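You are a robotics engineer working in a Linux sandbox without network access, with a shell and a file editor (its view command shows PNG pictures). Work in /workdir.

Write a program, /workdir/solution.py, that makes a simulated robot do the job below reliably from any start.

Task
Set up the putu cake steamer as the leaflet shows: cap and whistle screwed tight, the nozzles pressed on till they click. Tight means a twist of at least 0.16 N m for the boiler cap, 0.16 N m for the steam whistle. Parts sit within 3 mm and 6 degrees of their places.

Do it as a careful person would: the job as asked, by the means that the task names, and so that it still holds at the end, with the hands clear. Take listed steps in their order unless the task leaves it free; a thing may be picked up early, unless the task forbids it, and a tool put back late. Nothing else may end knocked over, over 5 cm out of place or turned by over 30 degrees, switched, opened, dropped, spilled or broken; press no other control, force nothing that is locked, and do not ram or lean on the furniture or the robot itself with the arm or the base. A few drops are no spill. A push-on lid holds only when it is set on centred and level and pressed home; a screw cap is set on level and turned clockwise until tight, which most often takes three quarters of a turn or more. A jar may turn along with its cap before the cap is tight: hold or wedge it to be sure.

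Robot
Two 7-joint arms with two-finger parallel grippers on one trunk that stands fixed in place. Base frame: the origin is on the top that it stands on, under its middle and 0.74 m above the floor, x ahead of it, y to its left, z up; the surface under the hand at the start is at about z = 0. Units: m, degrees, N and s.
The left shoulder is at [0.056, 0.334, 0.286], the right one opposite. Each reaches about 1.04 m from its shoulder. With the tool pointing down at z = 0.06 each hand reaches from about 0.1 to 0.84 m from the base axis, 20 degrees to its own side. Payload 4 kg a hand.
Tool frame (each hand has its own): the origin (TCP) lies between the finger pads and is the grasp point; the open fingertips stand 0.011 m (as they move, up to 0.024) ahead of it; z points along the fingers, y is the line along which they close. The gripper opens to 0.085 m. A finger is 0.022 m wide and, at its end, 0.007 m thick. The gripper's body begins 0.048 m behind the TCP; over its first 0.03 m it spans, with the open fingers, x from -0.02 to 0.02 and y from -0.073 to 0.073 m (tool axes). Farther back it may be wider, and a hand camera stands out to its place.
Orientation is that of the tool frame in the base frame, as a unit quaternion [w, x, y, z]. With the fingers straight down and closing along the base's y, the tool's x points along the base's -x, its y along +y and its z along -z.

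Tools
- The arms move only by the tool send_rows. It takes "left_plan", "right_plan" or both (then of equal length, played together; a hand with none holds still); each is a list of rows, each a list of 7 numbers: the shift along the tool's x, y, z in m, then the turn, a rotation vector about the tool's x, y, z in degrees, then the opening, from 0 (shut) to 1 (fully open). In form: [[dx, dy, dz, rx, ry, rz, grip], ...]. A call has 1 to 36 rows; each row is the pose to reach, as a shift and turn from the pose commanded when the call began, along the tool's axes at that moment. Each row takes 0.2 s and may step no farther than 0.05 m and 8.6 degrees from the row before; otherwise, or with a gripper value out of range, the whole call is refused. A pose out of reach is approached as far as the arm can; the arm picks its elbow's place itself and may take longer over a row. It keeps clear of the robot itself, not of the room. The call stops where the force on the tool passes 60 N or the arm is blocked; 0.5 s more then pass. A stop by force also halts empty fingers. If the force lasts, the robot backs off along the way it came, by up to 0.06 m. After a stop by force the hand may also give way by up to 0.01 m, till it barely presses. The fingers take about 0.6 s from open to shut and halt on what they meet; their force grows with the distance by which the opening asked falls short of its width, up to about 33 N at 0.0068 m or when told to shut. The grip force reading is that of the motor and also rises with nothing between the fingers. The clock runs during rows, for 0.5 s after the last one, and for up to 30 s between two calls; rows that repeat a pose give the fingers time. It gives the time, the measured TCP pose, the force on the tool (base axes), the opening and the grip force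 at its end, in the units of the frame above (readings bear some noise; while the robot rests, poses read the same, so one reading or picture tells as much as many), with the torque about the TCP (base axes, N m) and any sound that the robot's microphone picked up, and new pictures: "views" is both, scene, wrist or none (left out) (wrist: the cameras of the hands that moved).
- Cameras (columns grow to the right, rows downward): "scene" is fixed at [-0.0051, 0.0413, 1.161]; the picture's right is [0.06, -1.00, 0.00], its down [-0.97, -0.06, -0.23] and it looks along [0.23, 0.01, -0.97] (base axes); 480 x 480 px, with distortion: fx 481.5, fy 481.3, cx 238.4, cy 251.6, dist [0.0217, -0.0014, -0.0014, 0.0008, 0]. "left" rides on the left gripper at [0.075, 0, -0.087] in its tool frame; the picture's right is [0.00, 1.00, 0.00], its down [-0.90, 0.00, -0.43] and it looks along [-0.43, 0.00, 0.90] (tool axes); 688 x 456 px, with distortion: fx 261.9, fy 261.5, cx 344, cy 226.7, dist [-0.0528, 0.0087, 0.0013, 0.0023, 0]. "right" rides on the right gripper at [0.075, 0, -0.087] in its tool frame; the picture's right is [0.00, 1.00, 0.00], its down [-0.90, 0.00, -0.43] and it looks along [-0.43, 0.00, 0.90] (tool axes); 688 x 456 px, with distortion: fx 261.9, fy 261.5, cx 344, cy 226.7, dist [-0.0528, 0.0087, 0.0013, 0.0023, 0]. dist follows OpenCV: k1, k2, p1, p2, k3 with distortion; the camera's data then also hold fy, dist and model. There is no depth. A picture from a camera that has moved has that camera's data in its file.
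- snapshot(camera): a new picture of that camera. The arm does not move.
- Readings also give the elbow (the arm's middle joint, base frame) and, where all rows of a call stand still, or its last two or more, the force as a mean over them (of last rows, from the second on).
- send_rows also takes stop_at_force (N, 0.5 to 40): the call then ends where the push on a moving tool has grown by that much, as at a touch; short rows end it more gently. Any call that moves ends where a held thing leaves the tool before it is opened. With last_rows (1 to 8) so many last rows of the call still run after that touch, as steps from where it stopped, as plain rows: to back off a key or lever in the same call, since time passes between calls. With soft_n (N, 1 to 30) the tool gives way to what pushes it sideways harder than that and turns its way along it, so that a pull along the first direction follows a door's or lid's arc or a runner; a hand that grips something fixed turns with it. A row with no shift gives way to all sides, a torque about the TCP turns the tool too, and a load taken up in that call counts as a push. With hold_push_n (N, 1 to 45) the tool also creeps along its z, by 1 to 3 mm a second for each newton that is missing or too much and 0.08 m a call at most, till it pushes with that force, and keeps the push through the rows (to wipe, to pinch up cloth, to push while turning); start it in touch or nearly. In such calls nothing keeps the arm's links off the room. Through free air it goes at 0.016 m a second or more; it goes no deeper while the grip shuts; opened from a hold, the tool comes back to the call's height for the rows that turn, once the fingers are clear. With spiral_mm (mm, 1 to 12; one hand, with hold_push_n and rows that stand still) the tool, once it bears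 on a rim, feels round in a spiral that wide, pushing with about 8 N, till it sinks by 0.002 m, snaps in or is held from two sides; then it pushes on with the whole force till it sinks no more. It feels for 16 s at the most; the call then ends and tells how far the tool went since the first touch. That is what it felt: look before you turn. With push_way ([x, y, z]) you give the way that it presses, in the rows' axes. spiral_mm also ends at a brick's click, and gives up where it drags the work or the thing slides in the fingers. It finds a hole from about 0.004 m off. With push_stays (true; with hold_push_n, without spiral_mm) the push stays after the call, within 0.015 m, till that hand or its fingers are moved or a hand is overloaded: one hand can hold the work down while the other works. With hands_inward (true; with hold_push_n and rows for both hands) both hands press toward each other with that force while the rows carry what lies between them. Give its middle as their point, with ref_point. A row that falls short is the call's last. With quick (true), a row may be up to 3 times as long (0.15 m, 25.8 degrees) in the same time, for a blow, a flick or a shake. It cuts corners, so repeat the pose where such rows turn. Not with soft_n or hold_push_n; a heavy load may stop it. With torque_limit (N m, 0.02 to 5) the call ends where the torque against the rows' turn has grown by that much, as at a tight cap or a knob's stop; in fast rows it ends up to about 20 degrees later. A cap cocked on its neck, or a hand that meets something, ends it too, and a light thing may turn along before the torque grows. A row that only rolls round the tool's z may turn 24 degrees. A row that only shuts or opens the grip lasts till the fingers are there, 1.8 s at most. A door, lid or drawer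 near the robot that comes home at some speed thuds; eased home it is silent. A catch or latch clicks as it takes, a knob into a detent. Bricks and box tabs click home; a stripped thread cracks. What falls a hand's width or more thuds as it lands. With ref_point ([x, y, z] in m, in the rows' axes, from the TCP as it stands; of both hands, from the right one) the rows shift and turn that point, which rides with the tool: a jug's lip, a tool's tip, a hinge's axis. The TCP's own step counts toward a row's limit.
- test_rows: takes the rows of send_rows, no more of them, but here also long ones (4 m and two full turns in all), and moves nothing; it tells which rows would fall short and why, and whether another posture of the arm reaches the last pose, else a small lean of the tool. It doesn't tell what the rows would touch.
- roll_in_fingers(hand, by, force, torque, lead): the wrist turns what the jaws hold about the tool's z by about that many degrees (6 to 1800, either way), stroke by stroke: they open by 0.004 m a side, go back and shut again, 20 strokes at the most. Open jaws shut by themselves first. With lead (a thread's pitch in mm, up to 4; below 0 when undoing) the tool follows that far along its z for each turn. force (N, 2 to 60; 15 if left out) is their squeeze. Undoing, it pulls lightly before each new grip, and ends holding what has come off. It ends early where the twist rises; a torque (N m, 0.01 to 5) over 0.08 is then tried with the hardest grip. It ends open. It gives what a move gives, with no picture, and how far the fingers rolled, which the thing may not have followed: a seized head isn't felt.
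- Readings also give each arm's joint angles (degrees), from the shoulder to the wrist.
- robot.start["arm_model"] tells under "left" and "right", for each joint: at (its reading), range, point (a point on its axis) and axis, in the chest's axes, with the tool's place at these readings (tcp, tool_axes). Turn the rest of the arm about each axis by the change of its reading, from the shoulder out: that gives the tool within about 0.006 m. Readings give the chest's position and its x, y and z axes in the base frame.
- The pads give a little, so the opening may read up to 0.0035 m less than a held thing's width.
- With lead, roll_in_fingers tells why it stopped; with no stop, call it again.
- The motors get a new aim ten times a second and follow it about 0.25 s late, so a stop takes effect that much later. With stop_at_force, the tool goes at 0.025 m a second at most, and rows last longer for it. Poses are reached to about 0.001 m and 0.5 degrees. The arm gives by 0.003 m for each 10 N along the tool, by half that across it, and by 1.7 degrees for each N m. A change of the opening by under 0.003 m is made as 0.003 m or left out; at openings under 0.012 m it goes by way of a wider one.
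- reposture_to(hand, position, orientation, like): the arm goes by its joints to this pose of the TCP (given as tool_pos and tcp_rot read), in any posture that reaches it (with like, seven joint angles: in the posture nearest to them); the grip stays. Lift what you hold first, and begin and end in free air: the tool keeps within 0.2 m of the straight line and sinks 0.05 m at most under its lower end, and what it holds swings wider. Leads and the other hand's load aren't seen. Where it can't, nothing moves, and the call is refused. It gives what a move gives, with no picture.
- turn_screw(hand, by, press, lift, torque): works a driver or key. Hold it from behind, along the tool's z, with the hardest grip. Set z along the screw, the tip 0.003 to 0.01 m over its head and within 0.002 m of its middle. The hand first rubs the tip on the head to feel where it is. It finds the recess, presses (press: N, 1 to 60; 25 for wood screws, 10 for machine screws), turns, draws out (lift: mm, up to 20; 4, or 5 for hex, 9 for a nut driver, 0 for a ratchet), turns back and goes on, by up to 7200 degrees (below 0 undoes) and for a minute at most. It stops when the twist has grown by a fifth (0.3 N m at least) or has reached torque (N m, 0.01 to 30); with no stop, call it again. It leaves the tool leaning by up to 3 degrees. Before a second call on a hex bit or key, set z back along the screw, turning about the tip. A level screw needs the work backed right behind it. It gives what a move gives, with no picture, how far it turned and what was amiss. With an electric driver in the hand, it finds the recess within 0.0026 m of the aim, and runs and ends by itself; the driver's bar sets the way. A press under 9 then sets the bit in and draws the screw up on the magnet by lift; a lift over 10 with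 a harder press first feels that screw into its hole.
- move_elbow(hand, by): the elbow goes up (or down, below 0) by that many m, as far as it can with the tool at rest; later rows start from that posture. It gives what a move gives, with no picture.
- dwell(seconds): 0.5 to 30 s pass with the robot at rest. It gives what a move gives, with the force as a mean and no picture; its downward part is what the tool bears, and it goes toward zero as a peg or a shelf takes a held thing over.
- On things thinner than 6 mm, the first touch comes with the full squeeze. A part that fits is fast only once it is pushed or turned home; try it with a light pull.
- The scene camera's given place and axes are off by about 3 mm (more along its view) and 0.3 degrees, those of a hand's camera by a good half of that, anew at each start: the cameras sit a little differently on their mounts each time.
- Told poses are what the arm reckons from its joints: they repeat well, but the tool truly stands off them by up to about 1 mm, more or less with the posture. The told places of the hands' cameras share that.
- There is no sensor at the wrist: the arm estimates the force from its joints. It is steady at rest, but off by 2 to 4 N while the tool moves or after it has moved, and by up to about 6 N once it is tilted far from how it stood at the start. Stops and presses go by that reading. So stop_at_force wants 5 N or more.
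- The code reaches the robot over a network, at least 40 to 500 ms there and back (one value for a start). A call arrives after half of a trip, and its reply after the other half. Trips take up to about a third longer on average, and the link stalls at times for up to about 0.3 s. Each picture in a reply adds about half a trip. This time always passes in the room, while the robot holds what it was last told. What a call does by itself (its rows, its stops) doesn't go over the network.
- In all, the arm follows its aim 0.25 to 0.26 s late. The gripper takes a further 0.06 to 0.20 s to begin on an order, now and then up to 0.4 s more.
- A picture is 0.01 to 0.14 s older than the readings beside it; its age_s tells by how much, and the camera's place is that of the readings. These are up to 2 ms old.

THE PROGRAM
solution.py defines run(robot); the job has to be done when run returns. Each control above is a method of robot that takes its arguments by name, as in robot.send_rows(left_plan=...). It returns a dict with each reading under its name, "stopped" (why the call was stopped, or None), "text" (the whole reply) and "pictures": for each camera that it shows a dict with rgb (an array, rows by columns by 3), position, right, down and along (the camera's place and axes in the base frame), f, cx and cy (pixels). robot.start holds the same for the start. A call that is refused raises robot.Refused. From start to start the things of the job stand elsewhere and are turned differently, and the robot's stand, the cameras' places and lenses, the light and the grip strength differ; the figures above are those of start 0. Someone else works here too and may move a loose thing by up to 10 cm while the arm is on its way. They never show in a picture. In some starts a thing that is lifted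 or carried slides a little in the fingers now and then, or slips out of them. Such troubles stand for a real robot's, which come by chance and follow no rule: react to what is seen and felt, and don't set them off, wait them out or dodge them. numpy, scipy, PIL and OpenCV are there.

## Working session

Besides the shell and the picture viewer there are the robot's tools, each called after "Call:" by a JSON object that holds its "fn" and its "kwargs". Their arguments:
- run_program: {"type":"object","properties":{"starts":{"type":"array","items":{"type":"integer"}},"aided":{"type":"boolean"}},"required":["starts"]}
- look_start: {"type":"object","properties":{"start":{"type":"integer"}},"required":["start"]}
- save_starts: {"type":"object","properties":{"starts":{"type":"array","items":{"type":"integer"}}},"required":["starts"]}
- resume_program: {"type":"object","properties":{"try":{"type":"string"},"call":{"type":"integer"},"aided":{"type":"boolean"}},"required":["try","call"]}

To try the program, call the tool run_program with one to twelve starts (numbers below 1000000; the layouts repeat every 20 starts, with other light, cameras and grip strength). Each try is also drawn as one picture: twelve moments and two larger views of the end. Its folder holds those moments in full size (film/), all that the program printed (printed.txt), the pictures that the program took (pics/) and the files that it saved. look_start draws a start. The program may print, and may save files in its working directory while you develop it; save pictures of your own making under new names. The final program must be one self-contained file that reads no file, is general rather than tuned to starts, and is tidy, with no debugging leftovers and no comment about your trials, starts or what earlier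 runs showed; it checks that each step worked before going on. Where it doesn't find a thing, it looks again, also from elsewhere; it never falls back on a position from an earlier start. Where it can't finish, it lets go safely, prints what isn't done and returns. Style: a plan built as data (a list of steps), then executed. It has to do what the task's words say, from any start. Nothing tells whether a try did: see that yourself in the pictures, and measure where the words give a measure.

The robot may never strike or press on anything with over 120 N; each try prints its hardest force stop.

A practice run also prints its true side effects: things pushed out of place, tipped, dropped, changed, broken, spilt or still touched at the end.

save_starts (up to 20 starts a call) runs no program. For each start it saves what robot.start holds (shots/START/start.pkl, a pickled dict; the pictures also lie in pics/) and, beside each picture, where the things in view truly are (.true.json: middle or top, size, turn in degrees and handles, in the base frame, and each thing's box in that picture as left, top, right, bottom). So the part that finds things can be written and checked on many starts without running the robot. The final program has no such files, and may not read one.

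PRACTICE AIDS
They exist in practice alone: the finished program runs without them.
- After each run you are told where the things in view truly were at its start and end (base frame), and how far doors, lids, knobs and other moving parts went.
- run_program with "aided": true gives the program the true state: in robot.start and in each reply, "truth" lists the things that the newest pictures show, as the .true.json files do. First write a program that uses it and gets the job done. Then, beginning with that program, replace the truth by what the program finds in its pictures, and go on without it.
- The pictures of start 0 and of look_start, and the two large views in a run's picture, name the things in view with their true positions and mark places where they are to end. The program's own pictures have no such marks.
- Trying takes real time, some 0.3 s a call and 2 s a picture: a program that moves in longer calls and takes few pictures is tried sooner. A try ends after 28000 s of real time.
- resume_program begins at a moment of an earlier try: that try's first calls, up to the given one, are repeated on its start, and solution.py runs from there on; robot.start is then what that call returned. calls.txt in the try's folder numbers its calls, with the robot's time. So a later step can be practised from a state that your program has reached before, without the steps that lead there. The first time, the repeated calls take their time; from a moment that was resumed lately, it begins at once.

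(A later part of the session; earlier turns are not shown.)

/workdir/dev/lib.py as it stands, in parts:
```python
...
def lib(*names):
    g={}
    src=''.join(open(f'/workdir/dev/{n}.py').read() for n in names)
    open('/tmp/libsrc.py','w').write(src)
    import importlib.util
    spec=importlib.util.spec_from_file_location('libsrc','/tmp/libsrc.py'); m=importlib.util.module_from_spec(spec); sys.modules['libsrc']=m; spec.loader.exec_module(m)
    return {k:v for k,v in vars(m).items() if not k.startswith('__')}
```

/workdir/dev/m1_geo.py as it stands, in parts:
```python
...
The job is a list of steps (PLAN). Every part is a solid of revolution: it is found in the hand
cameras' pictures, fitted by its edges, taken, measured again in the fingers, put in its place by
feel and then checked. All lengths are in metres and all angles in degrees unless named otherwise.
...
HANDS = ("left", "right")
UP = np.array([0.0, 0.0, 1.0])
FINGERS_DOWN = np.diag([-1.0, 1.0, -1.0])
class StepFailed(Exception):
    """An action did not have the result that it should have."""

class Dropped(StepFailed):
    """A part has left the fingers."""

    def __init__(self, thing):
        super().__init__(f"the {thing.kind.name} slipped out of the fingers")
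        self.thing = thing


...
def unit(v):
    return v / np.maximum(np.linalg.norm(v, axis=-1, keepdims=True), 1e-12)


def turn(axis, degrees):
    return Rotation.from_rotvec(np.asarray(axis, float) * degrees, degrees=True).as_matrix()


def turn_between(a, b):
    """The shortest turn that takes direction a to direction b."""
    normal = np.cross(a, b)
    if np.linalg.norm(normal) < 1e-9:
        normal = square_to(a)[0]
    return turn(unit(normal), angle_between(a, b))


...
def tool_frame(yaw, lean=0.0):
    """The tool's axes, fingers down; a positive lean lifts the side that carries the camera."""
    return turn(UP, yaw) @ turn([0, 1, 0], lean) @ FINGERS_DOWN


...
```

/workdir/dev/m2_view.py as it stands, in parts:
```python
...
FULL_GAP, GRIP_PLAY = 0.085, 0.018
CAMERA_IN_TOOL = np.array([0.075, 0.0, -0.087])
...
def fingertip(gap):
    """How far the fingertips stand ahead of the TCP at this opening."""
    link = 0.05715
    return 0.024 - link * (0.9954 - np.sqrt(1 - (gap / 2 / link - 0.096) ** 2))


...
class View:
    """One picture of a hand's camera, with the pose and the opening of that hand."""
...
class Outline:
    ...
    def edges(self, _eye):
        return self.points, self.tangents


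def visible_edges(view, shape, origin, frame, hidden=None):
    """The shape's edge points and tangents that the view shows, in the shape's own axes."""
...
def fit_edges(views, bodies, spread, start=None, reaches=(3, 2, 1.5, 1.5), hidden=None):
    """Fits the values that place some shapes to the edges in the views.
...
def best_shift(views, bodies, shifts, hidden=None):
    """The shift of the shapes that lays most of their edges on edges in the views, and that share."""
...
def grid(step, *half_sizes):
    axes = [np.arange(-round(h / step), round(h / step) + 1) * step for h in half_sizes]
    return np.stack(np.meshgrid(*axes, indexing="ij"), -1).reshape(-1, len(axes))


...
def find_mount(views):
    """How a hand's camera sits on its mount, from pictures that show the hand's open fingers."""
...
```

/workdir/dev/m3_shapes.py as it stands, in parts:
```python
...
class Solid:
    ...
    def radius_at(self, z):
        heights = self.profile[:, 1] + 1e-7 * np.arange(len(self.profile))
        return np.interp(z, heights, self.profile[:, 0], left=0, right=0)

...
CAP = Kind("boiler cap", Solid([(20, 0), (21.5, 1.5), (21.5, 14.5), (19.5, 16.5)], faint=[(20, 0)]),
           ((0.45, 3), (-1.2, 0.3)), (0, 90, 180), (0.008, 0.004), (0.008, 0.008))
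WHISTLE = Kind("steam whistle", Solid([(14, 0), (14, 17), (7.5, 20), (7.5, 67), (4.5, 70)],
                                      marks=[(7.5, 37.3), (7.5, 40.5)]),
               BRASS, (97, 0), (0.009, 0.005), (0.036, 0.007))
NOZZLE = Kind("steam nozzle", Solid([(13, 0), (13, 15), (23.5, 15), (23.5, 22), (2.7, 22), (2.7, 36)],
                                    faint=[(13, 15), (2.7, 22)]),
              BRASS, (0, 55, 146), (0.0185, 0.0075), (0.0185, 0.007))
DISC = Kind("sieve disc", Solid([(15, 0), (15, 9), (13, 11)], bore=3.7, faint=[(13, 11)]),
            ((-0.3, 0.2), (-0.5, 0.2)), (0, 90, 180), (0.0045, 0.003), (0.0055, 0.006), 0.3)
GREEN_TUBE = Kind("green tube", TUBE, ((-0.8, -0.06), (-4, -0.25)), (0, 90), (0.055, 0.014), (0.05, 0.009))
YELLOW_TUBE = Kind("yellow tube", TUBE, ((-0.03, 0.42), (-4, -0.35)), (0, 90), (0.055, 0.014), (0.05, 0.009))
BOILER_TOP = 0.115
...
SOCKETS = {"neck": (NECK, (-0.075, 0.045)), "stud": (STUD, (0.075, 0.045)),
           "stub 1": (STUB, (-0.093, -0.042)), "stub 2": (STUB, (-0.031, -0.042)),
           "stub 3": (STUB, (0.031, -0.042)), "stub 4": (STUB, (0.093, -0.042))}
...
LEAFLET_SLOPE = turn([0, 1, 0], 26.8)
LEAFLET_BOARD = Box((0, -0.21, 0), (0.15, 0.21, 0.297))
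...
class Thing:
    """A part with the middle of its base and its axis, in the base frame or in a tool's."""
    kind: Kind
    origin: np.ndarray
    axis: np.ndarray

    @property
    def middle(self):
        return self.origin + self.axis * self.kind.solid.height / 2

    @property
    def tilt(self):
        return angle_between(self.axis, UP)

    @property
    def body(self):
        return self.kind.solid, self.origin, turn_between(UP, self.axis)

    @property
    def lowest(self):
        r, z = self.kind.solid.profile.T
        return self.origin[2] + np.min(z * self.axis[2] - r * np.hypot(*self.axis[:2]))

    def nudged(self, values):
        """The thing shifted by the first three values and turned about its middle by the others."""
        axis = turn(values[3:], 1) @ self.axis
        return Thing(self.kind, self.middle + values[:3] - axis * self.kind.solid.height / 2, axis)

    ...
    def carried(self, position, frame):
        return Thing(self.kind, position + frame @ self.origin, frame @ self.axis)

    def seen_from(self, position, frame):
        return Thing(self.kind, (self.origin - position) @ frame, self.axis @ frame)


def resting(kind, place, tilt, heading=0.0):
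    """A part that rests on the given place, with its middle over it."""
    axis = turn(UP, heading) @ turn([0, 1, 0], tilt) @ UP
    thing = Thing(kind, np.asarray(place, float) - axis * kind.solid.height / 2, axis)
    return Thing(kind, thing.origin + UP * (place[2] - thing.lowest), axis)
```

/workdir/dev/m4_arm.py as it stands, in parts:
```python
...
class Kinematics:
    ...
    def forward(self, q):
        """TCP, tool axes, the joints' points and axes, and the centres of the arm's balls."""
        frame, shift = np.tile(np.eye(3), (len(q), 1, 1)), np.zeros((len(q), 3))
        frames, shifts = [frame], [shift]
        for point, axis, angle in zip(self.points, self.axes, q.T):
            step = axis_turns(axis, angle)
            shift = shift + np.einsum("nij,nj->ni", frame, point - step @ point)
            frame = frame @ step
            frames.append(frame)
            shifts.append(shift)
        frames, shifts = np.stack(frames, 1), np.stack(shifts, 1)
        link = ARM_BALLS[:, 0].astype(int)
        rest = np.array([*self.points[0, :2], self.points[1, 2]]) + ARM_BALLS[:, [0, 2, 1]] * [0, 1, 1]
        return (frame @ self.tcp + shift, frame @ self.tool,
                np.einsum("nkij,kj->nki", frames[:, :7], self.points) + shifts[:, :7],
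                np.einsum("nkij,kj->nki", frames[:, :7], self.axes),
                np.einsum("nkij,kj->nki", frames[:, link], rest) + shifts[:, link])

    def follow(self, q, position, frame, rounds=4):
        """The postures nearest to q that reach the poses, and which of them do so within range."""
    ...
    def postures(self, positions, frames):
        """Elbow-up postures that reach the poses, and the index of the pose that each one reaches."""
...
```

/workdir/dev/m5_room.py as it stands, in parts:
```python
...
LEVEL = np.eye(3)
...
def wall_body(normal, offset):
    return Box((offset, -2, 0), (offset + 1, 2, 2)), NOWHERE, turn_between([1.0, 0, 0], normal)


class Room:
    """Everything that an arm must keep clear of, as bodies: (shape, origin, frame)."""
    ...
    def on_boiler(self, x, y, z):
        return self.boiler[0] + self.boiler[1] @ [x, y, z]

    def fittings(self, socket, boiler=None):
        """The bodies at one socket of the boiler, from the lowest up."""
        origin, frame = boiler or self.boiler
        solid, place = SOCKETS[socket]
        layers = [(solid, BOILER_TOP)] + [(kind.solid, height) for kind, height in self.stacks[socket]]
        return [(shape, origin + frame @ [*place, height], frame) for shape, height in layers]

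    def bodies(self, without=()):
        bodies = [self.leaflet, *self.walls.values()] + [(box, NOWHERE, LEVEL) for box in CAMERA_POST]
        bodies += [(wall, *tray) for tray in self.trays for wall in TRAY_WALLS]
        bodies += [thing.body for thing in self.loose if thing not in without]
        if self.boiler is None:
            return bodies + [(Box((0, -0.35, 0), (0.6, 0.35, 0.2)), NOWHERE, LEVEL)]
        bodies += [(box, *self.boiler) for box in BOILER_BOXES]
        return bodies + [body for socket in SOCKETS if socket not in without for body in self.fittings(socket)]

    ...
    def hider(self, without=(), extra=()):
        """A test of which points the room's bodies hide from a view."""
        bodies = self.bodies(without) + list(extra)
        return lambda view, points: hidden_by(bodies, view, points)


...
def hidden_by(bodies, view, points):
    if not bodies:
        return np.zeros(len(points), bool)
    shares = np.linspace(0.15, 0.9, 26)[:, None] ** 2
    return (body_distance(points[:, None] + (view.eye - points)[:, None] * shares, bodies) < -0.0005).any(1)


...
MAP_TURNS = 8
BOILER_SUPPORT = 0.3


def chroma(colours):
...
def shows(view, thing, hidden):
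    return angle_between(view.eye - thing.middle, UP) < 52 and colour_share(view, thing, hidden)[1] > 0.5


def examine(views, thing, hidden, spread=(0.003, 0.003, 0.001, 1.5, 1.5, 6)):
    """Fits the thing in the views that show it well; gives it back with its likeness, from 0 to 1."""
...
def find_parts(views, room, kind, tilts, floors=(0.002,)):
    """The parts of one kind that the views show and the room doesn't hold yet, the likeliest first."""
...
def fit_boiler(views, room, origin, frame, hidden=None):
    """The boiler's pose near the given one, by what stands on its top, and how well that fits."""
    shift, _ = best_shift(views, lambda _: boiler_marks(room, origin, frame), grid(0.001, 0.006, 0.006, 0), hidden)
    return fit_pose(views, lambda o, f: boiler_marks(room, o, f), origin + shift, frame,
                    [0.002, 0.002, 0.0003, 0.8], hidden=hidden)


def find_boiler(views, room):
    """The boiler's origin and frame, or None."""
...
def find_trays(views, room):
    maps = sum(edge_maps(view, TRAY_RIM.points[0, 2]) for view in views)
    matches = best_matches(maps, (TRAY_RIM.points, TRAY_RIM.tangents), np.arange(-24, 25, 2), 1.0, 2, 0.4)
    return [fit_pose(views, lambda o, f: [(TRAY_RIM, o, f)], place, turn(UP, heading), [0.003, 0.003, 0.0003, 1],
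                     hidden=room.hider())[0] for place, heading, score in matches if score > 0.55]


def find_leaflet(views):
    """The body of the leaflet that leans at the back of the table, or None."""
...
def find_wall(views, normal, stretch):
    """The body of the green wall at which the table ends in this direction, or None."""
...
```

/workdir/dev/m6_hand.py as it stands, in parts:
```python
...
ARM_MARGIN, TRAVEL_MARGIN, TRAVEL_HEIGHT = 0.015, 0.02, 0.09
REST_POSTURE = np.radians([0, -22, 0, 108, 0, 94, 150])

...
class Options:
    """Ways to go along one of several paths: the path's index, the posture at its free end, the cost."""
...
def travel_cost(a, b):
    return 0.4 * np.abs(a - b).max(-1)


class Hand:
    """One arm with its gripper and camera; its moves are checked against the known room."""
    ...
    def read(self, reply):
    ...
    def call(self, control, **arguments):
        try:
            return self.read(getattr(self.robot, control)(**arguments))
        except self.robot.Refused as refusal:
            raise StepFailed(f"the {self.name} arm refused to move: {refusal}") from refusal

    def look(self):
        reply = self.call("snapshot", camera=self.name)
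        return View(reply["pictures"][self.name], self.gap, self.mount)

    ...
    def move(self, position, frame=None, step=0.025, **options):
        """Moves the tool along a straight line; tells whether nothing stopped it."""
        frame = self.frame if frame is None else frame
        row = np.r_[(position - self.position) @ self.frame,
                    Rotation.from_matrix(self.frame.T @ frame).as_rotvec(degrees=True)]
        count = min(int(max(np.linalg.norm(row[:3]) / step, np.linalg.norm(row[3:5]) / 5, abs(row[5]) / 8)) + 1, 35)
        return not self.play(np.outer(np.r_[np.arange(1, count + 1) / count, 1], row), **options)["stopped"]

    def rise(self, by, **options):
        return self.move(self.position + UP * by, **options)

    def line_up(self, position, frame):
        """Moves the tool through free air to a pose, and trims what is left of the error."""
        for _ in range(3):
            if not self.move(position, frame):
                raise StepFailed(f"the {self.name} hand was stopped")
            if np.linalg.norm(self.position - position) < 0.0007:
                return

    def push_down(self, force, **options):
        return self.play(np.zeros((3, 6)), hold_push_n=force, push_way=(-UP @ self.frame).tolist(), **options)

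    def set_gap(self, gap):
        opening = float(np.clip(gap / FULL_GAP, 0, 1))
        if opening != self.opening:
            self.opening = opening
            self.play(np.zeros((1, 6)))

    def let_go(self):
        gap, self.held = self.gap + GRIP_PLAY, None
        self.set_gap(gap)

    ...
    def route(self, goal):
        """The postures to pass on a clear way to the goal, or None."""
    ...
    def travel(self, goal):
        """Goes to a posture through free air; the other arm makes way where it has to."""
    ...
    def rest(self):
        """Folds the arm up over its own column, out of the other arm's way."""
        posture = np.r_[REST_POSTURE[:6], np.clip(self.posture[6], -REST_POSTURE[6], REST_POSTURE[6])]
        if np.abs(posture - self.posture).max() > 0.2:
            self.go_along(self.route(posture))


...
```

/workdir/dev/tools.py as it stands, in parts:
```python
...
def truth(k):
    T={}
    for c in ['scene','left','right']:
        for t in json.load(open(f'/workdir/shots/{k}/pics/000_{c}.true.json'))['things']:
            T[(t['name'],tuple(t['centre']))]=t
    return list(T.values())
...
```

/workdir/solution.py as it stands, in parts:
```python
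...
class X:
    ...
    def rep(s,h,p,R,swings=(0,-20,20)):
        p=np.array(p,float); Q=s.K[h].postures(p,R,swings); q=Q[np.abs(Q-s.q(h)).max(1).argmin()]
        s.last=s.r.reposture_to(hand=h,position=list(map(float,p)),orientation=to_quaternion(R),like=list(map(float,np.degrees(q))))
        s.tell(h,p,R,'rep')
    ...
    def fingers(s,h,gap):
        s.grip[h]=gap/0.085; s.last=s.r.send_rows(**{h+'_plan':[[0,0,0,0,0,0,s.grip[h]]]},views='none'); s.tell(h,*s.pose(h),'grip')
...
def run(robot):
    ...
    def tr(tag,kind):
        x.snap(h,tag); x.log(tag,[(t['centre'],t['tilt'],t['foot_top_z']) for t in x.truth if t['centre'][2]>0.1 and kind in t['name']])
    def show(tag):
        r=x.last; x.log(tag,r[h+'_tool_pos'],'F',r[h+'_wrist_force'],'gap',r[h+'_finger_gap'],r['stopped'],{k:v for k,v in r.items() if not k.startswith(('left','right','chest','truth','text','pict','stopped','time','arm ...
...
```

```bash
cd /workdir/dev && python - <<'E'
s=open('m1_geo.py').read()
s=s.replace('''    return turn(UP, yaw) @ turn([0, 1, 0], lean) @ FINGERS_DOWN
''','''    angles = np.stack(np.broadcast_arrays(yaw, lean), -1)
    return Rotation.from_euler("ZY", angles, degrees=True).as_matrix() @ FINGERS_DOWN


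def yaw_of(frame):
    return float(np.degrees(np.arctan2(-frame[0, 1], frame[1, 1])))
''')
open('m1_geo.py','w').write(s)
s=open('m6_hand.py').read()
s=s.replace('''    return 0.4 * np.abs(a - b).max(-1)
''','''    farthest = np.abs(a - b).max(-1)
    return 0.4 * farthest + 0.6 * (farthest > SAME_POSTURE)
''').replace("REST_POSTURE = np","SAME_POSTURE = 0.08\nREST_POSTURE = np")
open('m6_hand.py','w').write(s)
E
cat > m7_job.py <<'E'
# ---------------------------------------------------------------- the plan

@dataclass
class Step:
    """One part to fit. Heights are those of its base: when it is set on, and when it is fast."""
    kind: Kind
    socket: str
    fastening: str
    seat: float
    home: float

    def __str__(self):
        return f"{self.kind.name} on the {self.socket}"


STUBS = ["stub 1", "stub 2", "stub 3", "stub 4"]
PLAN = [
    Step(CAP, "neck", "thread", 0.128, 0.123),
    Step(WHISTLE, "stud", "thread", 0.124, 0.119),
    *[Step(NOZZLE, stub, "click", 0.115, 0.115) for stub in STUBS],
    *[Step(DISC, stub, "loose", 0.137, 0.137) for stub in STUBS],
    *[Step(GREEN_TUBE, stub, "loose", 0.137, 0.137) for stub in STUBS[0::2]],
    *[Step(YELLOW_TUBE, stub, "loose", 0.137, 0.137) for stub in STUBS[1::2]],
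]
# Where the cameras go to look over the table, and to look further for what is still missing.
LOOKOUTS = [(0.37, 0.28, 0.38), (0.24, 0.27, 0.35), (0.33, -0.02, 0.38), (0.37, -0.28, 0.37), (0.21, -0.28, 0.34)]
FURTHER_LOOKOUTS = [(0.3, 0.4, 0.36), (0.16, 0.12, 0.36), (0.16, -0.12, 0.36), (0.25, -0.48, 0.34),
                    (0.5, -0.1, 0.38), (0.52, -0.42, 0.36)]
SHELF = (0.0, 0.03, BOILER_TOP)     # free spot on the boiler where a part is put down for a new grip
TWIST, STROKE, PITCH_MM, MOST_STROKES = 0.35, 120, 1.7, 24
CLICK_FORCE, LIFT = 35, 0.095
TRIES = 8


# ---------------------------------------------------------------- choosing how to take and to put

YAWS = np.arange(0, 360, 15)
LEANS = (0, 12, 24, 35, 45, 55, -14, -28)
LYING_LEANS = np.arange(-40, 65, 8)
COMFORTABLE, REGRIP_COST = 7.0, 6.0


@dataclass
class Way:
    """A hand's way from a posture in free air to a pose at the work."""
    hand: Hand
    posture: np.ndarray
    position: np.ndarray
    frame: np.ndarray
    cost: float
    thing: Thing = None
    to_shelf: bool = False


def cheapest(ways):
    return min((way for way in ways if way), key=lambda way: way.cost, default=None)


def best_way(hand, options, poses, extra=0.0, **details):
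    if len(options.which) == 0:
        return None
    costs = options.costs + extra + travel_cost(options.postures, hand.posture)
    i = costs.argmin()
    if np.isinf(costs[i]):
        return None
    return Way(hand, options.postures[i], poses[0][options.which[i]], poses[1][options.which[i]], costs[i], **details)


def grip_width(thing):
    return 2 * thing.kind.solid.radius_at(thing.grip[0])


def grip_poses(thing, floor, leans):
    """Tool poses that hold the thing with the fingers closing level, and the lean of each."""
    height, depth = thing.grip
    yaws = YAWS if thing.stands else np.degrees(np.arctan2(thing.axis[1], thing.axis[0])) + np.array([0, 180])
    yaws, leans = (a.ravel() for a in np.meshgrid(yaws, leans))
    frames, tip = tool_frame(yaws, leans), fingertip(grip_width(thing))
    on_pad = np.c_[-0.006 * np.clip(leans / 15, -1, 1), 0 * leans, np.full(len(leans), tip - depth)]
    positions = thing.origin + thing.axis * height - np.einsum("nij,nj->ni", frames, on_pad)
    lowest = positions[:, 2] + tip * frames[:, 2, 2] - 0.011 * np.abs(frames[:, 2, 0])
    return positions + np.outer(np.maximum(floor + 0.0015 - lowest, 0), UP), frames, leans


def held_pose(thing, position, frame):
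    """The thing in the tool frame, once the fingers have centred it."""
    held = thing.seen_from(position, frame)
    axis = unit(held.axis * [1, 0, 1])
    return Thing(thing.kind, (held.origin + (held.axis - axis) * thing.grip[0]) * [1, 0, 1], axis)


def put_poses(held, spot, tilt, yaws):
    """Tool poses at which the held part rests on the spot with this tilt, and the lean of each."""
    poses = []
    for signed_tilt in {tilt, -tilt}:
        lean = (np.degrees(np.arctan2(held.axis[0], -held.axis[2])) + signed_tilt + 180) % 360 - 180
        frame = tool_frame(0, lean)
        frame = turn_between(frame @ held.axis, turn([0, 1, 0], signed_tilt) @ UP) @ frame
        poses += [(turn(UP, yaw) @ frame, lean) for yaw in yaws]
    frames, leans = (np.array(a) for a in zip(*poses))
    return resting(held.kind, spot, tilt).middle - frames @ held.middle, frames, leans


def put_options(hand, held, width, step, shelf_tilt=None):
    """How the hand can put a held part on its socket or, with a tilt given, down on the shelf."""
    room, direct = hand.room, shelf_tilt is None
    spot = room.on_boiler(*SOCKETS[step.socket][1], step.seat) if direct else room.on_boiler(*SHELF)
    positions, frames, leans = put_poses(held, spot, shelf_tilt or 0, yaw_of(hand.frame) + YAWS)
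    aside = np.cross(frames[:, :, 1], UP) * np.clip(0.04 + 0.0008 * leans, 0.01, 0.075)[:, None]
    above = UP * max(0.05, room.top() - spot[2] + 0.014)
    path = [(positions + offset, frames) for offset in (0, above / 2, above, above + aside)]
    options = hand.options(path, width + GRIP_PLAY, [step.socket] if direct else [])
    options.costs += (leans[options.which] / 45) ** 2 + (0 if direct else REGRIP_COST + shelf_tilt / 25)
    return options, (positions, frames)


def way_to_put(hand, step):
    def way(tilt):
        return best_way(hand, *put_options(hand, hand.held, hand.gap, step, tilt), to_shelf=tilt is not None)

    direct = way(None)
    if direct and direct.cost < COMFORTABLE:
        return direct
    return cheapest([direct] + [way(tilt) for tilt in step.kind.rests if tilt <= 100])


def ways_to_take(hand, thing, step, shelf_tilts, failures):
    """The best grip for each lean, reckoned together with putting the part where it has to go."""
    width = grip_width(thing)
    positions, frames, leans = grip_poses(thing, thing.lowest, LEANS if thing.stands else LYING_LEANS)
    takes = hand.options([(positions + UP * rise, frames) for rise in (0, LIFT / 2, LIFT)], width + GRIP_PLAY, [thing])
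    for position, frame in failures:
        alike = np.linalg.norm(positions - position, axis=1) < 0.02
        takes.costs += 4 * (alike & (np.abs(frames[:, :, 1] @ frame[:, 1]) > 0.9))[takes.which]
    groups = np.array([np.round(np.arctan2(*(thing.axis @ frame)[[0, 2]]), 1) for frame in frames])
    groups = (leans if thing.stands else groups + 10 * leans)[takes.which]
    for group, tilt in product(np.unique(groups), shelf_tilts):
        chosen = groups == group
        first = takes.which[chosen][0]
        puts, _ = put_options(hand, held_pose(thing, positions[first], frames[first]), width, step, tilt)
        if len(puts.which):
            onward = (puts.costs + travel_cost(takes.postures[chosen][:, None], puts.postures)).min(1)
            options = Options(takes.which[chosen], takes.postures[chosen], takes.costs[chosen])
            yield best_way(hand, options, (positions, frames), onward + (leans[first] / 45) ** 2, thing=thing)


def way_to_take(hands, things, step, failures):
    best = None
    for shelf_tilts in ([None], [tilt for tilt in step.kind.rests if tilt <= 100]):
        for thing in things:
            best = cheapest([best] + [way for hand in hands
                                      for way in ways_to_take(hand, thing, step, shelf_tilts, failures)])
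            if best and best.cost < COMFORTABLE:
                return best
    return best


def way_to_turn(hands, thing, socket):
    """An upright grip on a part that sits on its thread, with room for a whole stroke."""
    positions, frames, _ = grip_poses(thing, 0, [0])
    path = [(positions, frames @ turn(UP, roll)) for roll in np.linspace(STROKE, 0, 7)]
    path.append((positions + UP * LIFT, frames))
    return cheapest(best_way(hand, hand.options(path, grip_width(thing) + GRIP_PLAY, [socket]),
                             (positions, frames), thing=thing) for hand in hands)


def way_to_look(hands, eye, yaws):
    frames = tool_frame(*(a.ravel() for a in np.meshgrid(yaws, (8, 16, 25))))
    poses = np.asarray(eye) - frames @ CAMERA_IN_TOOL, frames
    return cheapest(best_way(hand, hand.options([poses], FULL_GAP), poses, 3.0 * (eye[1] * hand.arm.shoulder[1] < 0))
                    for hand in hands)


# ---------------------------------------------------------------- doing the job

class Job:
    def __init__(self, robot):
        self.robot, self.room = robot, Room()
        self.hands = [Hand(name, robot, self.room) for name in HANDS]
        self.hands[0].other, self.hands[1].other = self.hands[::-1]
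        self.failed_grips, self.last_seen = [], {}

    @property
    def holder(self):
        return next((hand for hand in self.hands if hand.held), None)

    # ------------------------------------------------------------ looking

    def look_from(self, eye, yaws=(-35, -20, 0, 20, 35, 160, 180, 200)):
        """A hand and its view from this place, or None if no camera gets there."""
        way = way_to_look([hand for hand in self.hands if not hand.held], eye, yaws)
        if way is None:
            return None
        try:
            way.hand.set_gap(FULL_GAP)
            way.hand.travel(way.posture)
        except StepFailed:
            return None
        return way.hand, way.hand.look()

    def survey(self):
        """Looks over the table, calibrates the cameras and finds what stands on it."""
        start = self.robot.start
        shots = [(hand, View(start["pictures"][hand.name], hand.gap, hand.mount)) for hand in self.hands
                 if hand.name in start["pictures"]]
        shots += filter(None, map(self.look_from, LOOKOUTS))
        for hand in self.hands:
            own = [view for shooter, view in shots if shooter is hand and view.gap > FULL_GAP - 0.002]
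            hand.mount = find_mount(own) if own else hand.mount
        views, room = [view for _, view in shots], self.room
        room.leaflet = find_leaflet(views) or room.leaflet
        for name, normal, stretch in (("left", LEVEL[1], (0.05, 0.42)), ("back", LEVEL[0], (-0.4, 0.0))):
            room.walls[name] = find_wall(views, normal, stretch) or room.walls[name]
        self.seek_boiler(views)
        room.trays = find_trays(views, room)
        for kind in sorted(dict.fromkeys(step.kind for step in PLAN), key=lambda kind: -kind.solid.height):
            count = sum(step.kind is kind for step in PLAN)
            room.loose += find_parts(views, room, kind, kind.rests[:1])[:count]

    def seek_boiler(self, views):
        eyes = [(0.3, y, 0.4) for y in (0.0, 0.15, -0.15)] + FURTHER_LOOKOUTS
        while not (pose := find_boiler(views, self.room)):
            if not eyes:
                raise StepFailed("the boiler was not found")
            shot = self.look_from(eyes.pop(0))
            views = views[-2:] + ([shot[1]] if shot else [])
        self.room.boiler = pose

    def follow_boiler(self, views, hidden=None):
        """Brings the boiler's pose up to date; tells whether the views show it at all."""
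        pose, fit = fit_boiler(views, self.room, *self.room.boiler, hidden)
        if fit.support < BOILER_SUPPORT or fit.count < 40:
            pose = find_boiler(views, self.room)
        if pose:
            self.room.boiler = pose
        return pose is not None

    def review(self, view, target):
        """Brings the loose parts up to date with a view, for someone may have moved them."""
        room = self.room
        for thing in sorted(room.loose, key=lambda thing: thing is not target):
            hidden = room.hider([thing])
            if not shows(view, thing, hidden):
                continue
            shift, _ = best_shift([view], lambda _: [thing.body], grid(0.001, 0.005, 0.005, 0), hidden)
            seen, likeness = examine([view], thing.nudged(np.r_[shift, 0, 0, 0]), hidden, CLOSE_SPREAD)
            if likeness > thing.kind.least_likeness:
                if thing is target:
                    thing.origin, thing.axis = seen.origin, seen.axis
                continue
            room.loose.remove(thing)
            moved = find_parts([view], room, thing.kind, thing.kind.rests[:1])[:1]
            room.loose += moved or ([] if thing is target else [thing])
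            self.last_seen[thing.kind] = thing.middle

    def seek(self, kind):
        """Looks for a part that is not where it was, first nearby and then all over the table."""
        eyes = LOOKOUTS + FURTHER_LOOKOUTS
        if kind in self.last_seen:
            near = self.last_seen[kind] * [1, 1, 0]
            eyes = [near + UP * 0.36] + sorted(eyes, key=lambda eye: np.linalg.norm(eye - near))
        for eye in eyes:
            shot = self.look_from(eye, YAWS)
            found = shot and find_parts([shot[1]], self.room, kind, kind.rests, (0.002, BOILER_TOP))
            if found:
                self.room.loose.append(found[0])
                return
        raise Hopeless(f"no {kind.name} was found")

    def expected(self, step, height):
        return Thing(step.kind, self.room.on_boiler(*SOCKETS[step.socket][1], height), UP)

    def check(self, hand, step, height):
        """Makes sure by a picture that the part stands on its socket; if not, it counts as loose."""
        view, room = hand.look(), self.room
        self.follow_boiler([view])
        thing = self.expected(step, height)
        seen, likeness = examine([view], thing, room.hider([step.socket]), (0.002, 0.002, 0.0015, 3, 3, 1))
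        miss = seen.middle - thing.middle
        if likeness > 0.2 and np.hypot(*miss[:2]) < 0.003 and abs(miss[2]) < 0.004 and seen.tilt < 6:
            return seen
        room.stacks[step.socket].pop()
        self.last_seen[step.kind] = thing.middle
        if likeness > step.kind.least_likeness:
            room.loose.append(seen)
        raise StepFailed(f"the {step} is not in its place")

    def measure_held(self, hand, view):
        """Fits the held part anew, as it may have slid in the fingers."""
        def placed(held):
            return held.carried(view.tcp, view.tool)

        shifts, guesses = grid(0.001, 0.012, 0, 0.012), []
        for pitch in range(-20, 21, 4):
            held = hand.held.nudged(np.array([0, 0, 0, 0, pitch, 0]))
            shift, score = best_shift([view], lambda _: [placed(held).body], shifts @ view.tool.T)
            guesses.append((score, held.nudged(np.r_[shift @ view.tool, 0, 0, 0])))
        fits = []
        for held, handicap in ((hand.held, 0.0), (max(guesses, key=lambda guess: guess[0])[1], 0.06)):
            fit = fit_edges([view], lambda values, _: [placed(held.nudged(values)).body],
                            [0.001, 0.0003, 0.001, 0.5, 1.5, 0.5])
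            fits.append((fit.support - handicap, held.nudged(fit.values)))
        support, held = max(fits, key=lambda fit: fit[0])
        if support > 0.2:
            hand.held = held

    def aim(self, hand, step):
        """Measures the held part and the socket that it is to go on."""
        views = [hand.look()]
        self.measure_held(hand, views[0])
        held = hand.held

        def hidden(view, points):
            return hidden_by([held.carried(view.tcp, view.tool).body], view, points)

        def socket_shown():
            shape, origin, frame = self.room.fittings(step.socket)[-1]
            whole = len(shape.edges((views[-1].eye - origin) @ frame)[0])
            return len(visible_edges(views[-1], shape, origin, frame, hidden)[0]) > 0.7 * whole

        if not socket_shown():
            inward = np.sign((self.room.boiler[0] - hand.position) @ hand.frame[:, 1])
            hand.move(hand.position + hand.frame[:, 1] * inward * 0.04 + UP * 0.01)
            views.append(hand.look())
        if not self.follow_boiler(views, hidden):
            hand.rise(0.1)
            self.seek_boiler([hand.look()])
            raise StepFailed("the boiler was not where it had been")
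        shape, origin, frame = self.room.fittings(step.socket)[-1]
        fit = fit_edges(views, lambda values, _: [(shape, origin + np.r_[values, 0], frame)], [0.0006] * 2,
                        hidden=hidden, reaches=(2, 1.5, 1.5))
        self.socket_offset = np.r_[fit.values, 0] * (fit.support > 0.3)

    # ------------------------------------------------------------ handling

    def approach(self, choose, observe, what):
        """Brings a hand to the start of the best way, looking and choosing anew until the choice stands."""
        looked = None
        for _ in range(5):
            way = choose()
            if way is None:
                raise StepFailed(f"no hand can {what}")
            if looked is way.hand and np.abs(way.posture - looked.posture).max() < 4 * SAME_POSTURE and (
                    np.linalg.norm(way.position - aimed_at) < 0.02):
                return way
            way.hand.other.rest()
            if way.thing:
                way.hand.set_gap(grip_width(way.thing) + GRIP_PLAY)
            way.hand.travel(way.posture)
            observe(way)
            looked, aimed_at = way.hand, way.position
        raise StepFailed(f"things kept moving while trying to {what}")

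    def reach_down(self, way):
        """Lowers the open fingers round a part, by feel."""
        hand = way.hand
        hand.line_up(way.position + UP * LIFT, way.frame)
        for _ in range(2):
            hand.move(way.position, way.frame, 0.005, stop_at_force=8)
            if np.linalg.norm(hand.position - way.position) < 0.0035:
                return
        self.failed_grips.append((way.position, way.frame))
        hand.move(way.position + UP * LIFT)
        raise StepFailed(f"something is in the way of the {way.thing.kind.name}")

    def take(self, step):
        socket = self.expected(step, 0).origin

        def choose():
            if not any(thing.kind is step.kind for thing in self.room.loose):
                self.seek(step.kind)
            things = [thing for thing in self.room.loose if thing.kind is step.kind]
            things.sort(key=lambda thing: (thing is not self.target, np.linalg.norm(thing.middle - socket)))
            return way_to_take(self.hands, things, step, self.failed_grips)

        def observe(way):
            self.target = way.thing
            self.review(way.hand.look(), way.thing)

        self.target = None
        way = self.approach(choose, observe, f"take the {step.kind.name}")
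        hand, thing = way.hand, way.thing
        self.reach_down(way)
        hand.set_gap(0)
        if abs(hand.gap - grip_width(thing)) > 0.004:
            self.failed_grips.append((way.position, way.frame))
            hand.set_gap(max(hand.gap, grip_width(thing)) + GRIP_PLAY)
            hand.rise(LIFT)
            raise StepFailed(f"the fingers missed the {step.kind.name}")
        self.room.loose.remove(thing)
        hand.held = held_pose(thing, hand.position, hand.frame)
        hand.rise(LIFT)

    def put(self, hand, step):
        """Puts the held part on its socket or, if this grip doesn't allow that, down for a new grip."""
        way = self.approach(lambda: way_to_put(hand, step), lambda _: self.aim(hand, step), f"put the {step}")
        position = way.position + (0 if way.to_shelf else self.socket_offset)
        drop = 0.006 + (0 if way.to_shelf else self.room.top(step.socket) - step.seat)
        clear = UP * (hand.position[2] - position[2])
        hand.line_up(position + clear, way.frame)
        hand.line_up(position + UP * drop, way.frame)
        if way.to_shelf:
            hand.move(position - UP * 0.004, step=0.002, stop_at_force=6)
            self.room.loose.append(hand.held.carried(hand.position, hand.frame))
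        elif not (self.press_on if step.fastening == "click" else self.set_on)(hand, step, position):
            hand.move(position + clear)
            raise StepFailed(f"the {step} did not go home")
        hand.let_go()
        hand.rise(LIFT)
        if not way.to_shelf:
            self.room.stacks[step.socket].append((step.kind, step.seat))
            self.check(hand, step, step.seat)

    def set_on(self, hand, step, position):
        """Lowers the part over its socket; where it lands on the rim, it feels for the way in."""
        slack = min(0.004, (self.room.top(step.socket) - step.seat) / 2)
        hand.move(position - UP * 0.003, step=0.002, stop_at_force=6)
        if hand.position[2] > position[2] + slack:
            hand.push_down(8, spiral_mm=4)
        return abs(hand.position[2] - position[2]) < slack + 0.001

    def press_on(self, hand, step, position):
        hand.heard = ""
        hand.push_down(CLICK_FORCE, spiral_mm=4)
        return "snap" in hand.heard or "click" in hand.heard

    def tighten(self, step):
        """Takes the part upright and turns it, stroke by stroke, until it bears the twist."""
        def choose():
            return way_to_turn(self.hands, self.target, step.socket)

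        def observe(way):
            seen = self.check(way.hand, step, step.seat)
            self.target = Thing(step.kind, np.r_[seen.origin[:2], step.seat], UP)

        self.target = self.expected(step, step.seat)
        way = self.approach(choose, observe, f"turn the {step}")
        hand = way.hand
        self.reach_down(way)
        for _ in range(MOST_STROKES):
            reply = hand.call("roll_in_fingers", hand=hand.name, by=STROKE, force=30, torque=TWIST, lead=PITCH_MM)
            hand.opening = min(hand.gap / FULL_GAP, 1.0)
            tight = "twist" in (reply["stopped"] or "")
            if reply["stopped"]:
                break
            hand.move(np.r_[way.position[:2], max(hand.position[2], way.position[2] + step.home - step.seat)], way.frame)
        hand.rise(LIFT)
        if not tight:
            raise StepFailed(f"the {step} did not get tight")
        self.room.stacks[step.socket][-1] = (step.kind, step.home)
        self.check(hand, step, step.home)

    def is_on(self, step):
        return any(kind is step.kind for kind, _ in self.room.stacks[step.socket])

    def fit(self, step):
        """Carries out one step of the plan, and mends what goes wrong on the way."""
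        for _ in range(TRIES):
            try:
                while not self.is_on(step):
                    if self.holder is None:
                        self.take(step)
                    self.put(self.holder, step)
                if step.fastening == "thread":
                    self.tighten(step)
                return
            except Dropped as drop:
                print(f"{drop}; looking for it")
                self.last_seen[step.kind] = drop.thing.middle
            except Hopeless:
                raise
            except StepFailed as trouble:
                print(f"{trouble}; trying again")
        raise Hopeless(f"the {step} failed {TRIES} times")


def run(robot):
    job, left = Job(robot), list(PLAN)
    try:
        job.survey()
        while left:
            job.fit(left[0])
            left.pop(0)
    except StepFailed as trouble:
        print(f"Giving up: {trouble}.")
    for hand in job.hands:
        hand.rest()
    print("Not done: " + "; ".join(map(str, left)) if left else "The steamer is set up.")
E
python - <<'E'
s=open('/workdir/dev/m1_geo.py').read()
s=s.replace('''class Dropped(''','''class Hopeless(StepFailed):
    """Trying again would not help."""


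class Dropped(''')
open('/workdir/dev/m1_geo.py','w').write(s)
s=open('/workdir/dev/m3_shapes.py').read()
s=s.replace('''    @property
    def body(self):''','''    @property
    def stands(self):
        return not 25 < self.tilt < 160

    @property
    def grip(self):
        return self.kind.grip if self.stands else self.kind.lying_grip

    @property
    def body(self):''')
open('/workdir/dev/m3_shapes.py','w').write(s)
s=open('/workdir/dev/m5_room.py').read()
s=s.replace('''    def bodies(self, without=()):''','''    def top(self, *sockets):
        """The height of the tallest body at these sockets, or at any."""
        return max(origin[2] + shape.height for socket in sockets or SOCKETS for shape, origin, _ in self.fittings(socket))

    def bodies(self, without=()):''')
s=s.replace("BOILER_SUPPORT = 0.3\n","BOILER_SUPPORT = 0.3\nCLOSE_SPREAD = (0.003, 0.003, 0.0012, 2, 2, 6)\n")
open('/workdir/dev/m5_room.py','w').write(s)
E
cat > dbg.py <<'E'


# ======== debugging wrapper
import pickle as _pk, time as _tm, traceback as _tb
_run = run
_log = open('log.txt', 'w', buffering=1)
_st = {'t': 0.0, 'n': 0, 'calls': 0, 'truth': None}
def L(*a):
    print(f"{_st['t']:6.1f} #{_st['calls']}", *[np.round(x, 4).tolist() if isinstance(x, (np.ndarray, np.floating, float)) else x for x in a], file=_log)
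_print = print
class _Spy:
    def __init__(s, r): s.r = r; s.start = r.start; s.Refused = r.Refused
    def __getattr__(s, name):
        f = getattr(s.r, name)
        def g(**kw):
            try: rep = f(**kw)
            except s.r.Refused as e:
                L('REFUSED', name, str(e)[:200]); raise
            _st['t'] = rep.get('time', _st['t']); _st['calls'] += 1
            if rep.get('truth'): _st['truth'] = rep['truth']
            if name != 'snapshot':
                h = kw.get('hand') or ('left' if 'left_plan' in kw else 'right')
                o = {k: v for k, v in kw.items() if k in ('stop_at_force', 'hold_push_n', 'spiral_mm', 'by')}
                ex = {k: v for k, v in rep.items() if not k.startswith(('left', 'right', 'chest', 'truth', 'text', 'pict', 'time', 'arm_')) and v}
                L('   ', name[:4], h[0], o or '', rep[h + '_tool_pos'], 'F', rep[h + '_wrist_force'], 'g', rep[h + '_finger_gap'], 'q', [round(v) for v in rep[h + '_joint angles']], str(ex)[:260] if ex else '')
            else:
                _st['n'] += 1; _st['pic'] = rep['pictures'][kw['camera']]
            return rep
        return g
def _wrap(owner, name, show):
    f = getattr(owner, name) if isinstance(owner, type) else owner[name]
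    def g(*a, **k):
        t0 = _tm.process_time()
        try: r = f(*a, **k)
        except StepFailed as e:
            L('FAIL', name, e); raise
        show(r, a, _tm.process_time() - t0)
        return r
    setattr(owner, name, g) if isinstance(owner, type) else owner.__setitem__(name, g)
def _th(t): return f"{t.kind.name} o={np.round(t.origin * 1000, 1).tolist()} a={np.round(t.axis, 3).tolist()}"
def _true(name, near):
    T = [t for t in _st['truth'] or [] if name.split()[0 if 'tube' in name else -1] in t['name'] and (name != 'boiler' or 'cap' not in t['name'])]
    if not T: return ''
    t = min(T, key=lambda t: np.linalg.norm(np.array(t['centre'])[:2] - near[:2]))
    return f"TRUE err={np.round((near - t['centre']) * 1000, 1).tolist()} tilt={t['tilt']} yaw={t['yaw']}"
def _way(r, a, dt):
    if r is None: L('no way', round(dt, 1)); return
    L('way', r.hand.name, 'cost', round(float(r.cost), 1), 'yaw', round(yaw_of(r.frame)), 'lean', round(float(np.degrees(np.arctan2(r.frame[2, 0], -r.frame[2, 2])))), r.position, 'shelf' if r.to_shelf else '', _th(r.thing) if r.thing else '', _true(r.thing.kind.name, r.thing.middle) if r.thing else '', f'cpu {dt:.1f}')
for _n in ('way_to_take', 'way_to_put', 'way_to_turn'): _wrap(globals(), _n, _way)
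def _look(r, a, dt):
    h = a[0]; rm = h.room
    ser = lambda t: (t.kind.name, t.origin, t.axis)
    _pk.dump({'pic': _st['pic'], 'gap': h.gap, 'mount': h.mount, 'hand': h.name, 'truth': _st['truth'], 'held': h.held and ser(h.held), 'boiler': rm.boiler, 'trays': rm.trays,
              'loose': [ser(t) for t in rm.loose], 'stacks': {s: [(k.name, z) for k, z in v] for s, v in rm.stacks.items()}, 'leaflet': rm.leaflet[1:], 'walls': {k: w[0].middle[0] - 0.5 for k, w in rm.walls.items()}}, open(f"v{_st['n']:03d}.pkl", 'wb'))
    L('look', _st['n'], h.name)
_wrap(Hand, 'look', _look)
_wrap(Job, 'survey', lambda r, a, dt: L('survey', f'cpu {dt:.1f}', len(a[0].room.loose), 'things', [np.round(h.mount * [1000, 1000, 1000, 1, 1, 1], 2).tolist() for h in a[0].hands]))
_wrap(Job, 'measure_held', lambda r, a, dt: L('held', _th(a[1].held), _true(a[1].held.kind.name, a[1].held.carried(a[2].tcp, a[2].tool).middle), f'cpu {dt:.1f}'))
_wrap(Job, 'take', lambda r, a, dt: L('took', _th(a[0].holder.held)))
_wrap(Job, 'aim', lambda r, a, dt: L('aim offset', a[0].socket_offset * 1000))
_wrap(Job, 'check', lambda r, a, dt: L('check ok', (r.middle - a[0].expected(a[2], a[3]).middle) * 1000, round(r.tilt, 1), _true(r.kind.name, r.middle)))
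_wrap(Job, 'fit', lambda r, a, dt: L('DONE', a[1]))
for _n in ('put', 'tighten', 'seek'): _wrap(Job, _n, lambda r, a, dt: None)
_wrap(globals(), 'fit_boiler', lambda r, a, dt: len(a[0]) < 3 and L('boiler', r[0][0] * 1000, round(yaw_of(r[0][1]), 2), 'sup', round(r[1].support, 2), r[1].count, _true('boiler', r[0][0] + UP * 0.068)))
_wrap(globals(), 'examine', lambda r, a, dt: len(a) > 3 and L('  examine', a[1].kind.name, np.round(r[0].middle[:2], 3), round(float(r[1]), 2)))
def run(robot):
    try: _run(_Spy(robot))
    except Exception:
        L(_tb.format_exc()); raise
E
cat > mk.sh <<'E'
#!/bin/bash
cd /workdir/dev
cat m1_geo.py m2_view.py m3_shapes.py m4_arm.py m5_room.py m6_hand.py m7_job.py > final.py
if [ "$1" = final ]; then cp final.py ../solution.py; else cat final.py dbg.py $@ > ../solution.py; fi
python -m py_compile ../solution.py && wc -l final.py
E
chmod +x mk.sh; ./mk.sh
cat > fake.py <<'E'
from lib import lib
globals().update(lib('final'))
from data import *
import time
np.set_printoptions(precision=3,suppress=True,linewidth=200)
KINDS={'green':GREEN_TUBE,'yellow':YELLOW_TUBE,'cap':CAP,'nozzle':NOZZLE,'disc':DISC,'whistle':WHISTLE}
class R:
    def __init__(s,k): s.start=start(k)
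def world(k):
    job=Job(R(k)); room=job.room; T=truth(k)+truth(k+20); U=[]
    for t in T:
        if not any(u['name']==t['name'] and np.linalg.norm(np.subtract(u['centre'],t['centre']))<0.015 for u in U): U.append(t)
    for t in U:
        c=np.array(t['centre'])
        if t['name']=='steamer boiler': room.boiler=(c*[1,1,0],turn(UP,t['yaw']))
        elif 'leaf' in t['name']: room.leaflet=(LEAFLET_BOARD,c*[1,1,0]-[0.095,0,0],turn(UP,t['yaw']+90)@LEAFLET_SLOPE)
        elif 'tray' in t['name']: room.trays.append((c*[1,1,0],turn(UP,t['yaw']+90)))
        else:
            kind=[v for n,v in KINDS.items() if n in t['name']][0]
            room.loose.append(resting(kind,[*c[:2],t['foot_top_z'][0] if kind is not WHISTLE else c[2]-0.0117],kind.rests[0],t['yaw']))
    ymax=max(t.middle[1] for t in room.loose)
    room.walls['left']=wall_body(LEVEL[1],WALL.get(k,max(0.49,ymax+0.07)))
    for h in job.hands: h.posture=REST_POSTURE.copy(); h.position,h.frame=(a[0] for a in h.arm.forward(h.posture[None])[:2])
    return job
WALL={1:.643,4:.593,5:.693,7:.643,8:.543,10:.693,12:.691,16:.495,17:.545,18:.593}
lean=lambda f: round(float(np.degrees(np.arctan2(f[2,0],-f[2,2]))))
def simulate(k):
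    job=world(k); room=job.room; out=[]; t0=time.time()
    for step in PLAN:
        for n in range(3):
            things=[t for t in room.loose if t.kind is step.kind]
            if not things: out.append(f'{step.kind.name[-4:]}:absent'); break
            things.sort(key=lambda t:np.linalg.norm(t.middle-job.expected(step,0).origin))
            w=way_to_take(job.hands,things,step,[])
            if w is None: out.append(f'{step.kind.name[-4:]}:NONE{[np.round(t.middle[:2],2).tolist() for t in things]}'); room.loose.remove(things[0]); break
            h=w.hand; h.other.posture=REST_POSTURE.copy(); h.gap=grip_width(w.thing)+GRIP_PLAY
            r1=h.route(w.posture); h.posture=w.posture; h.frame=w.frame; room.loose.remove(w.thing); h.held=held_pose(w.thing,w.position,w.frame); h.gap=grip_width(w.thing)
            p=way_to_put(h,step); r2=h.route(p.posture); h.posture=p.posture; h.frame=p.frame; held=h.held; h.held=None
            out.append(f"{step.kind.name[-4:]}:{h.name[0]}{w.cost:.0f}/{lean(w.frame)}"+(f">{lean(p.frame)}" if lean(p.frame)!=lean(w.frame) else '')+('S' if p.to_shelf else '')+('' if r1 else '!R1')+('' if r2 else '!R2'))
            h.posture=h.arm.follow(p.posture[None],p.position[None]+UP*LIFT,p.frame[None],8)[0][0]
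            if not p.to_shelf: break
            room.loose.append(held.carried(p.position,p.frame))
        room.stacks[step.socket].append((step.kind,step.seat))
        if step.fastening=='thread':
            w=way_to_turn(job.hands,job.expected(step,step.seat),step.socket)
            out.append('turn:NONE' if w is None else f'turn:{w.hand.name[0]}{w.cost:.0f}')
            if w: w.hand.posture=w.posture; w.hand.frame=w.frame
    print(k,f'{time.time()-t0:.0f}s',' '.join(out),flush=True)
if __name__=='__main__':
    import sys
    for k in sys.argv[1:]: simulate(int(k))
E
export OMP_NUM_THREADS=1 OPENBLAS_NUM_THREADS=1; python fake.py 0 1
```

```text
1591 final.py
0 13s  cap:l2/0 turn:l1 stle:l6/32>-65 turn:l1 zzle:l2/-14 zzle:r2/0 zzle:l2/-14 zzle:l3/-28 disc:l2/0 disc:l2/0 disc:l2/12 disc:l3/-14!R1!R2 tube:l2/0 tube:l2/12 tube:l2/0 tube:l2/12
1 13s  cap:l2/0 turn:r1 stle:l5/-40>57 turn:r1 zzle:r2/12 zzle:r2/0 zzle:r2/-14 zzle:l3/-14 disc:l2/0 disc:l2/0 disc:l2/12!R1!R2 disc:l2/-14 tube:r2/0 tube:r2/-14 tube:r2/0 tube:r2/0
```

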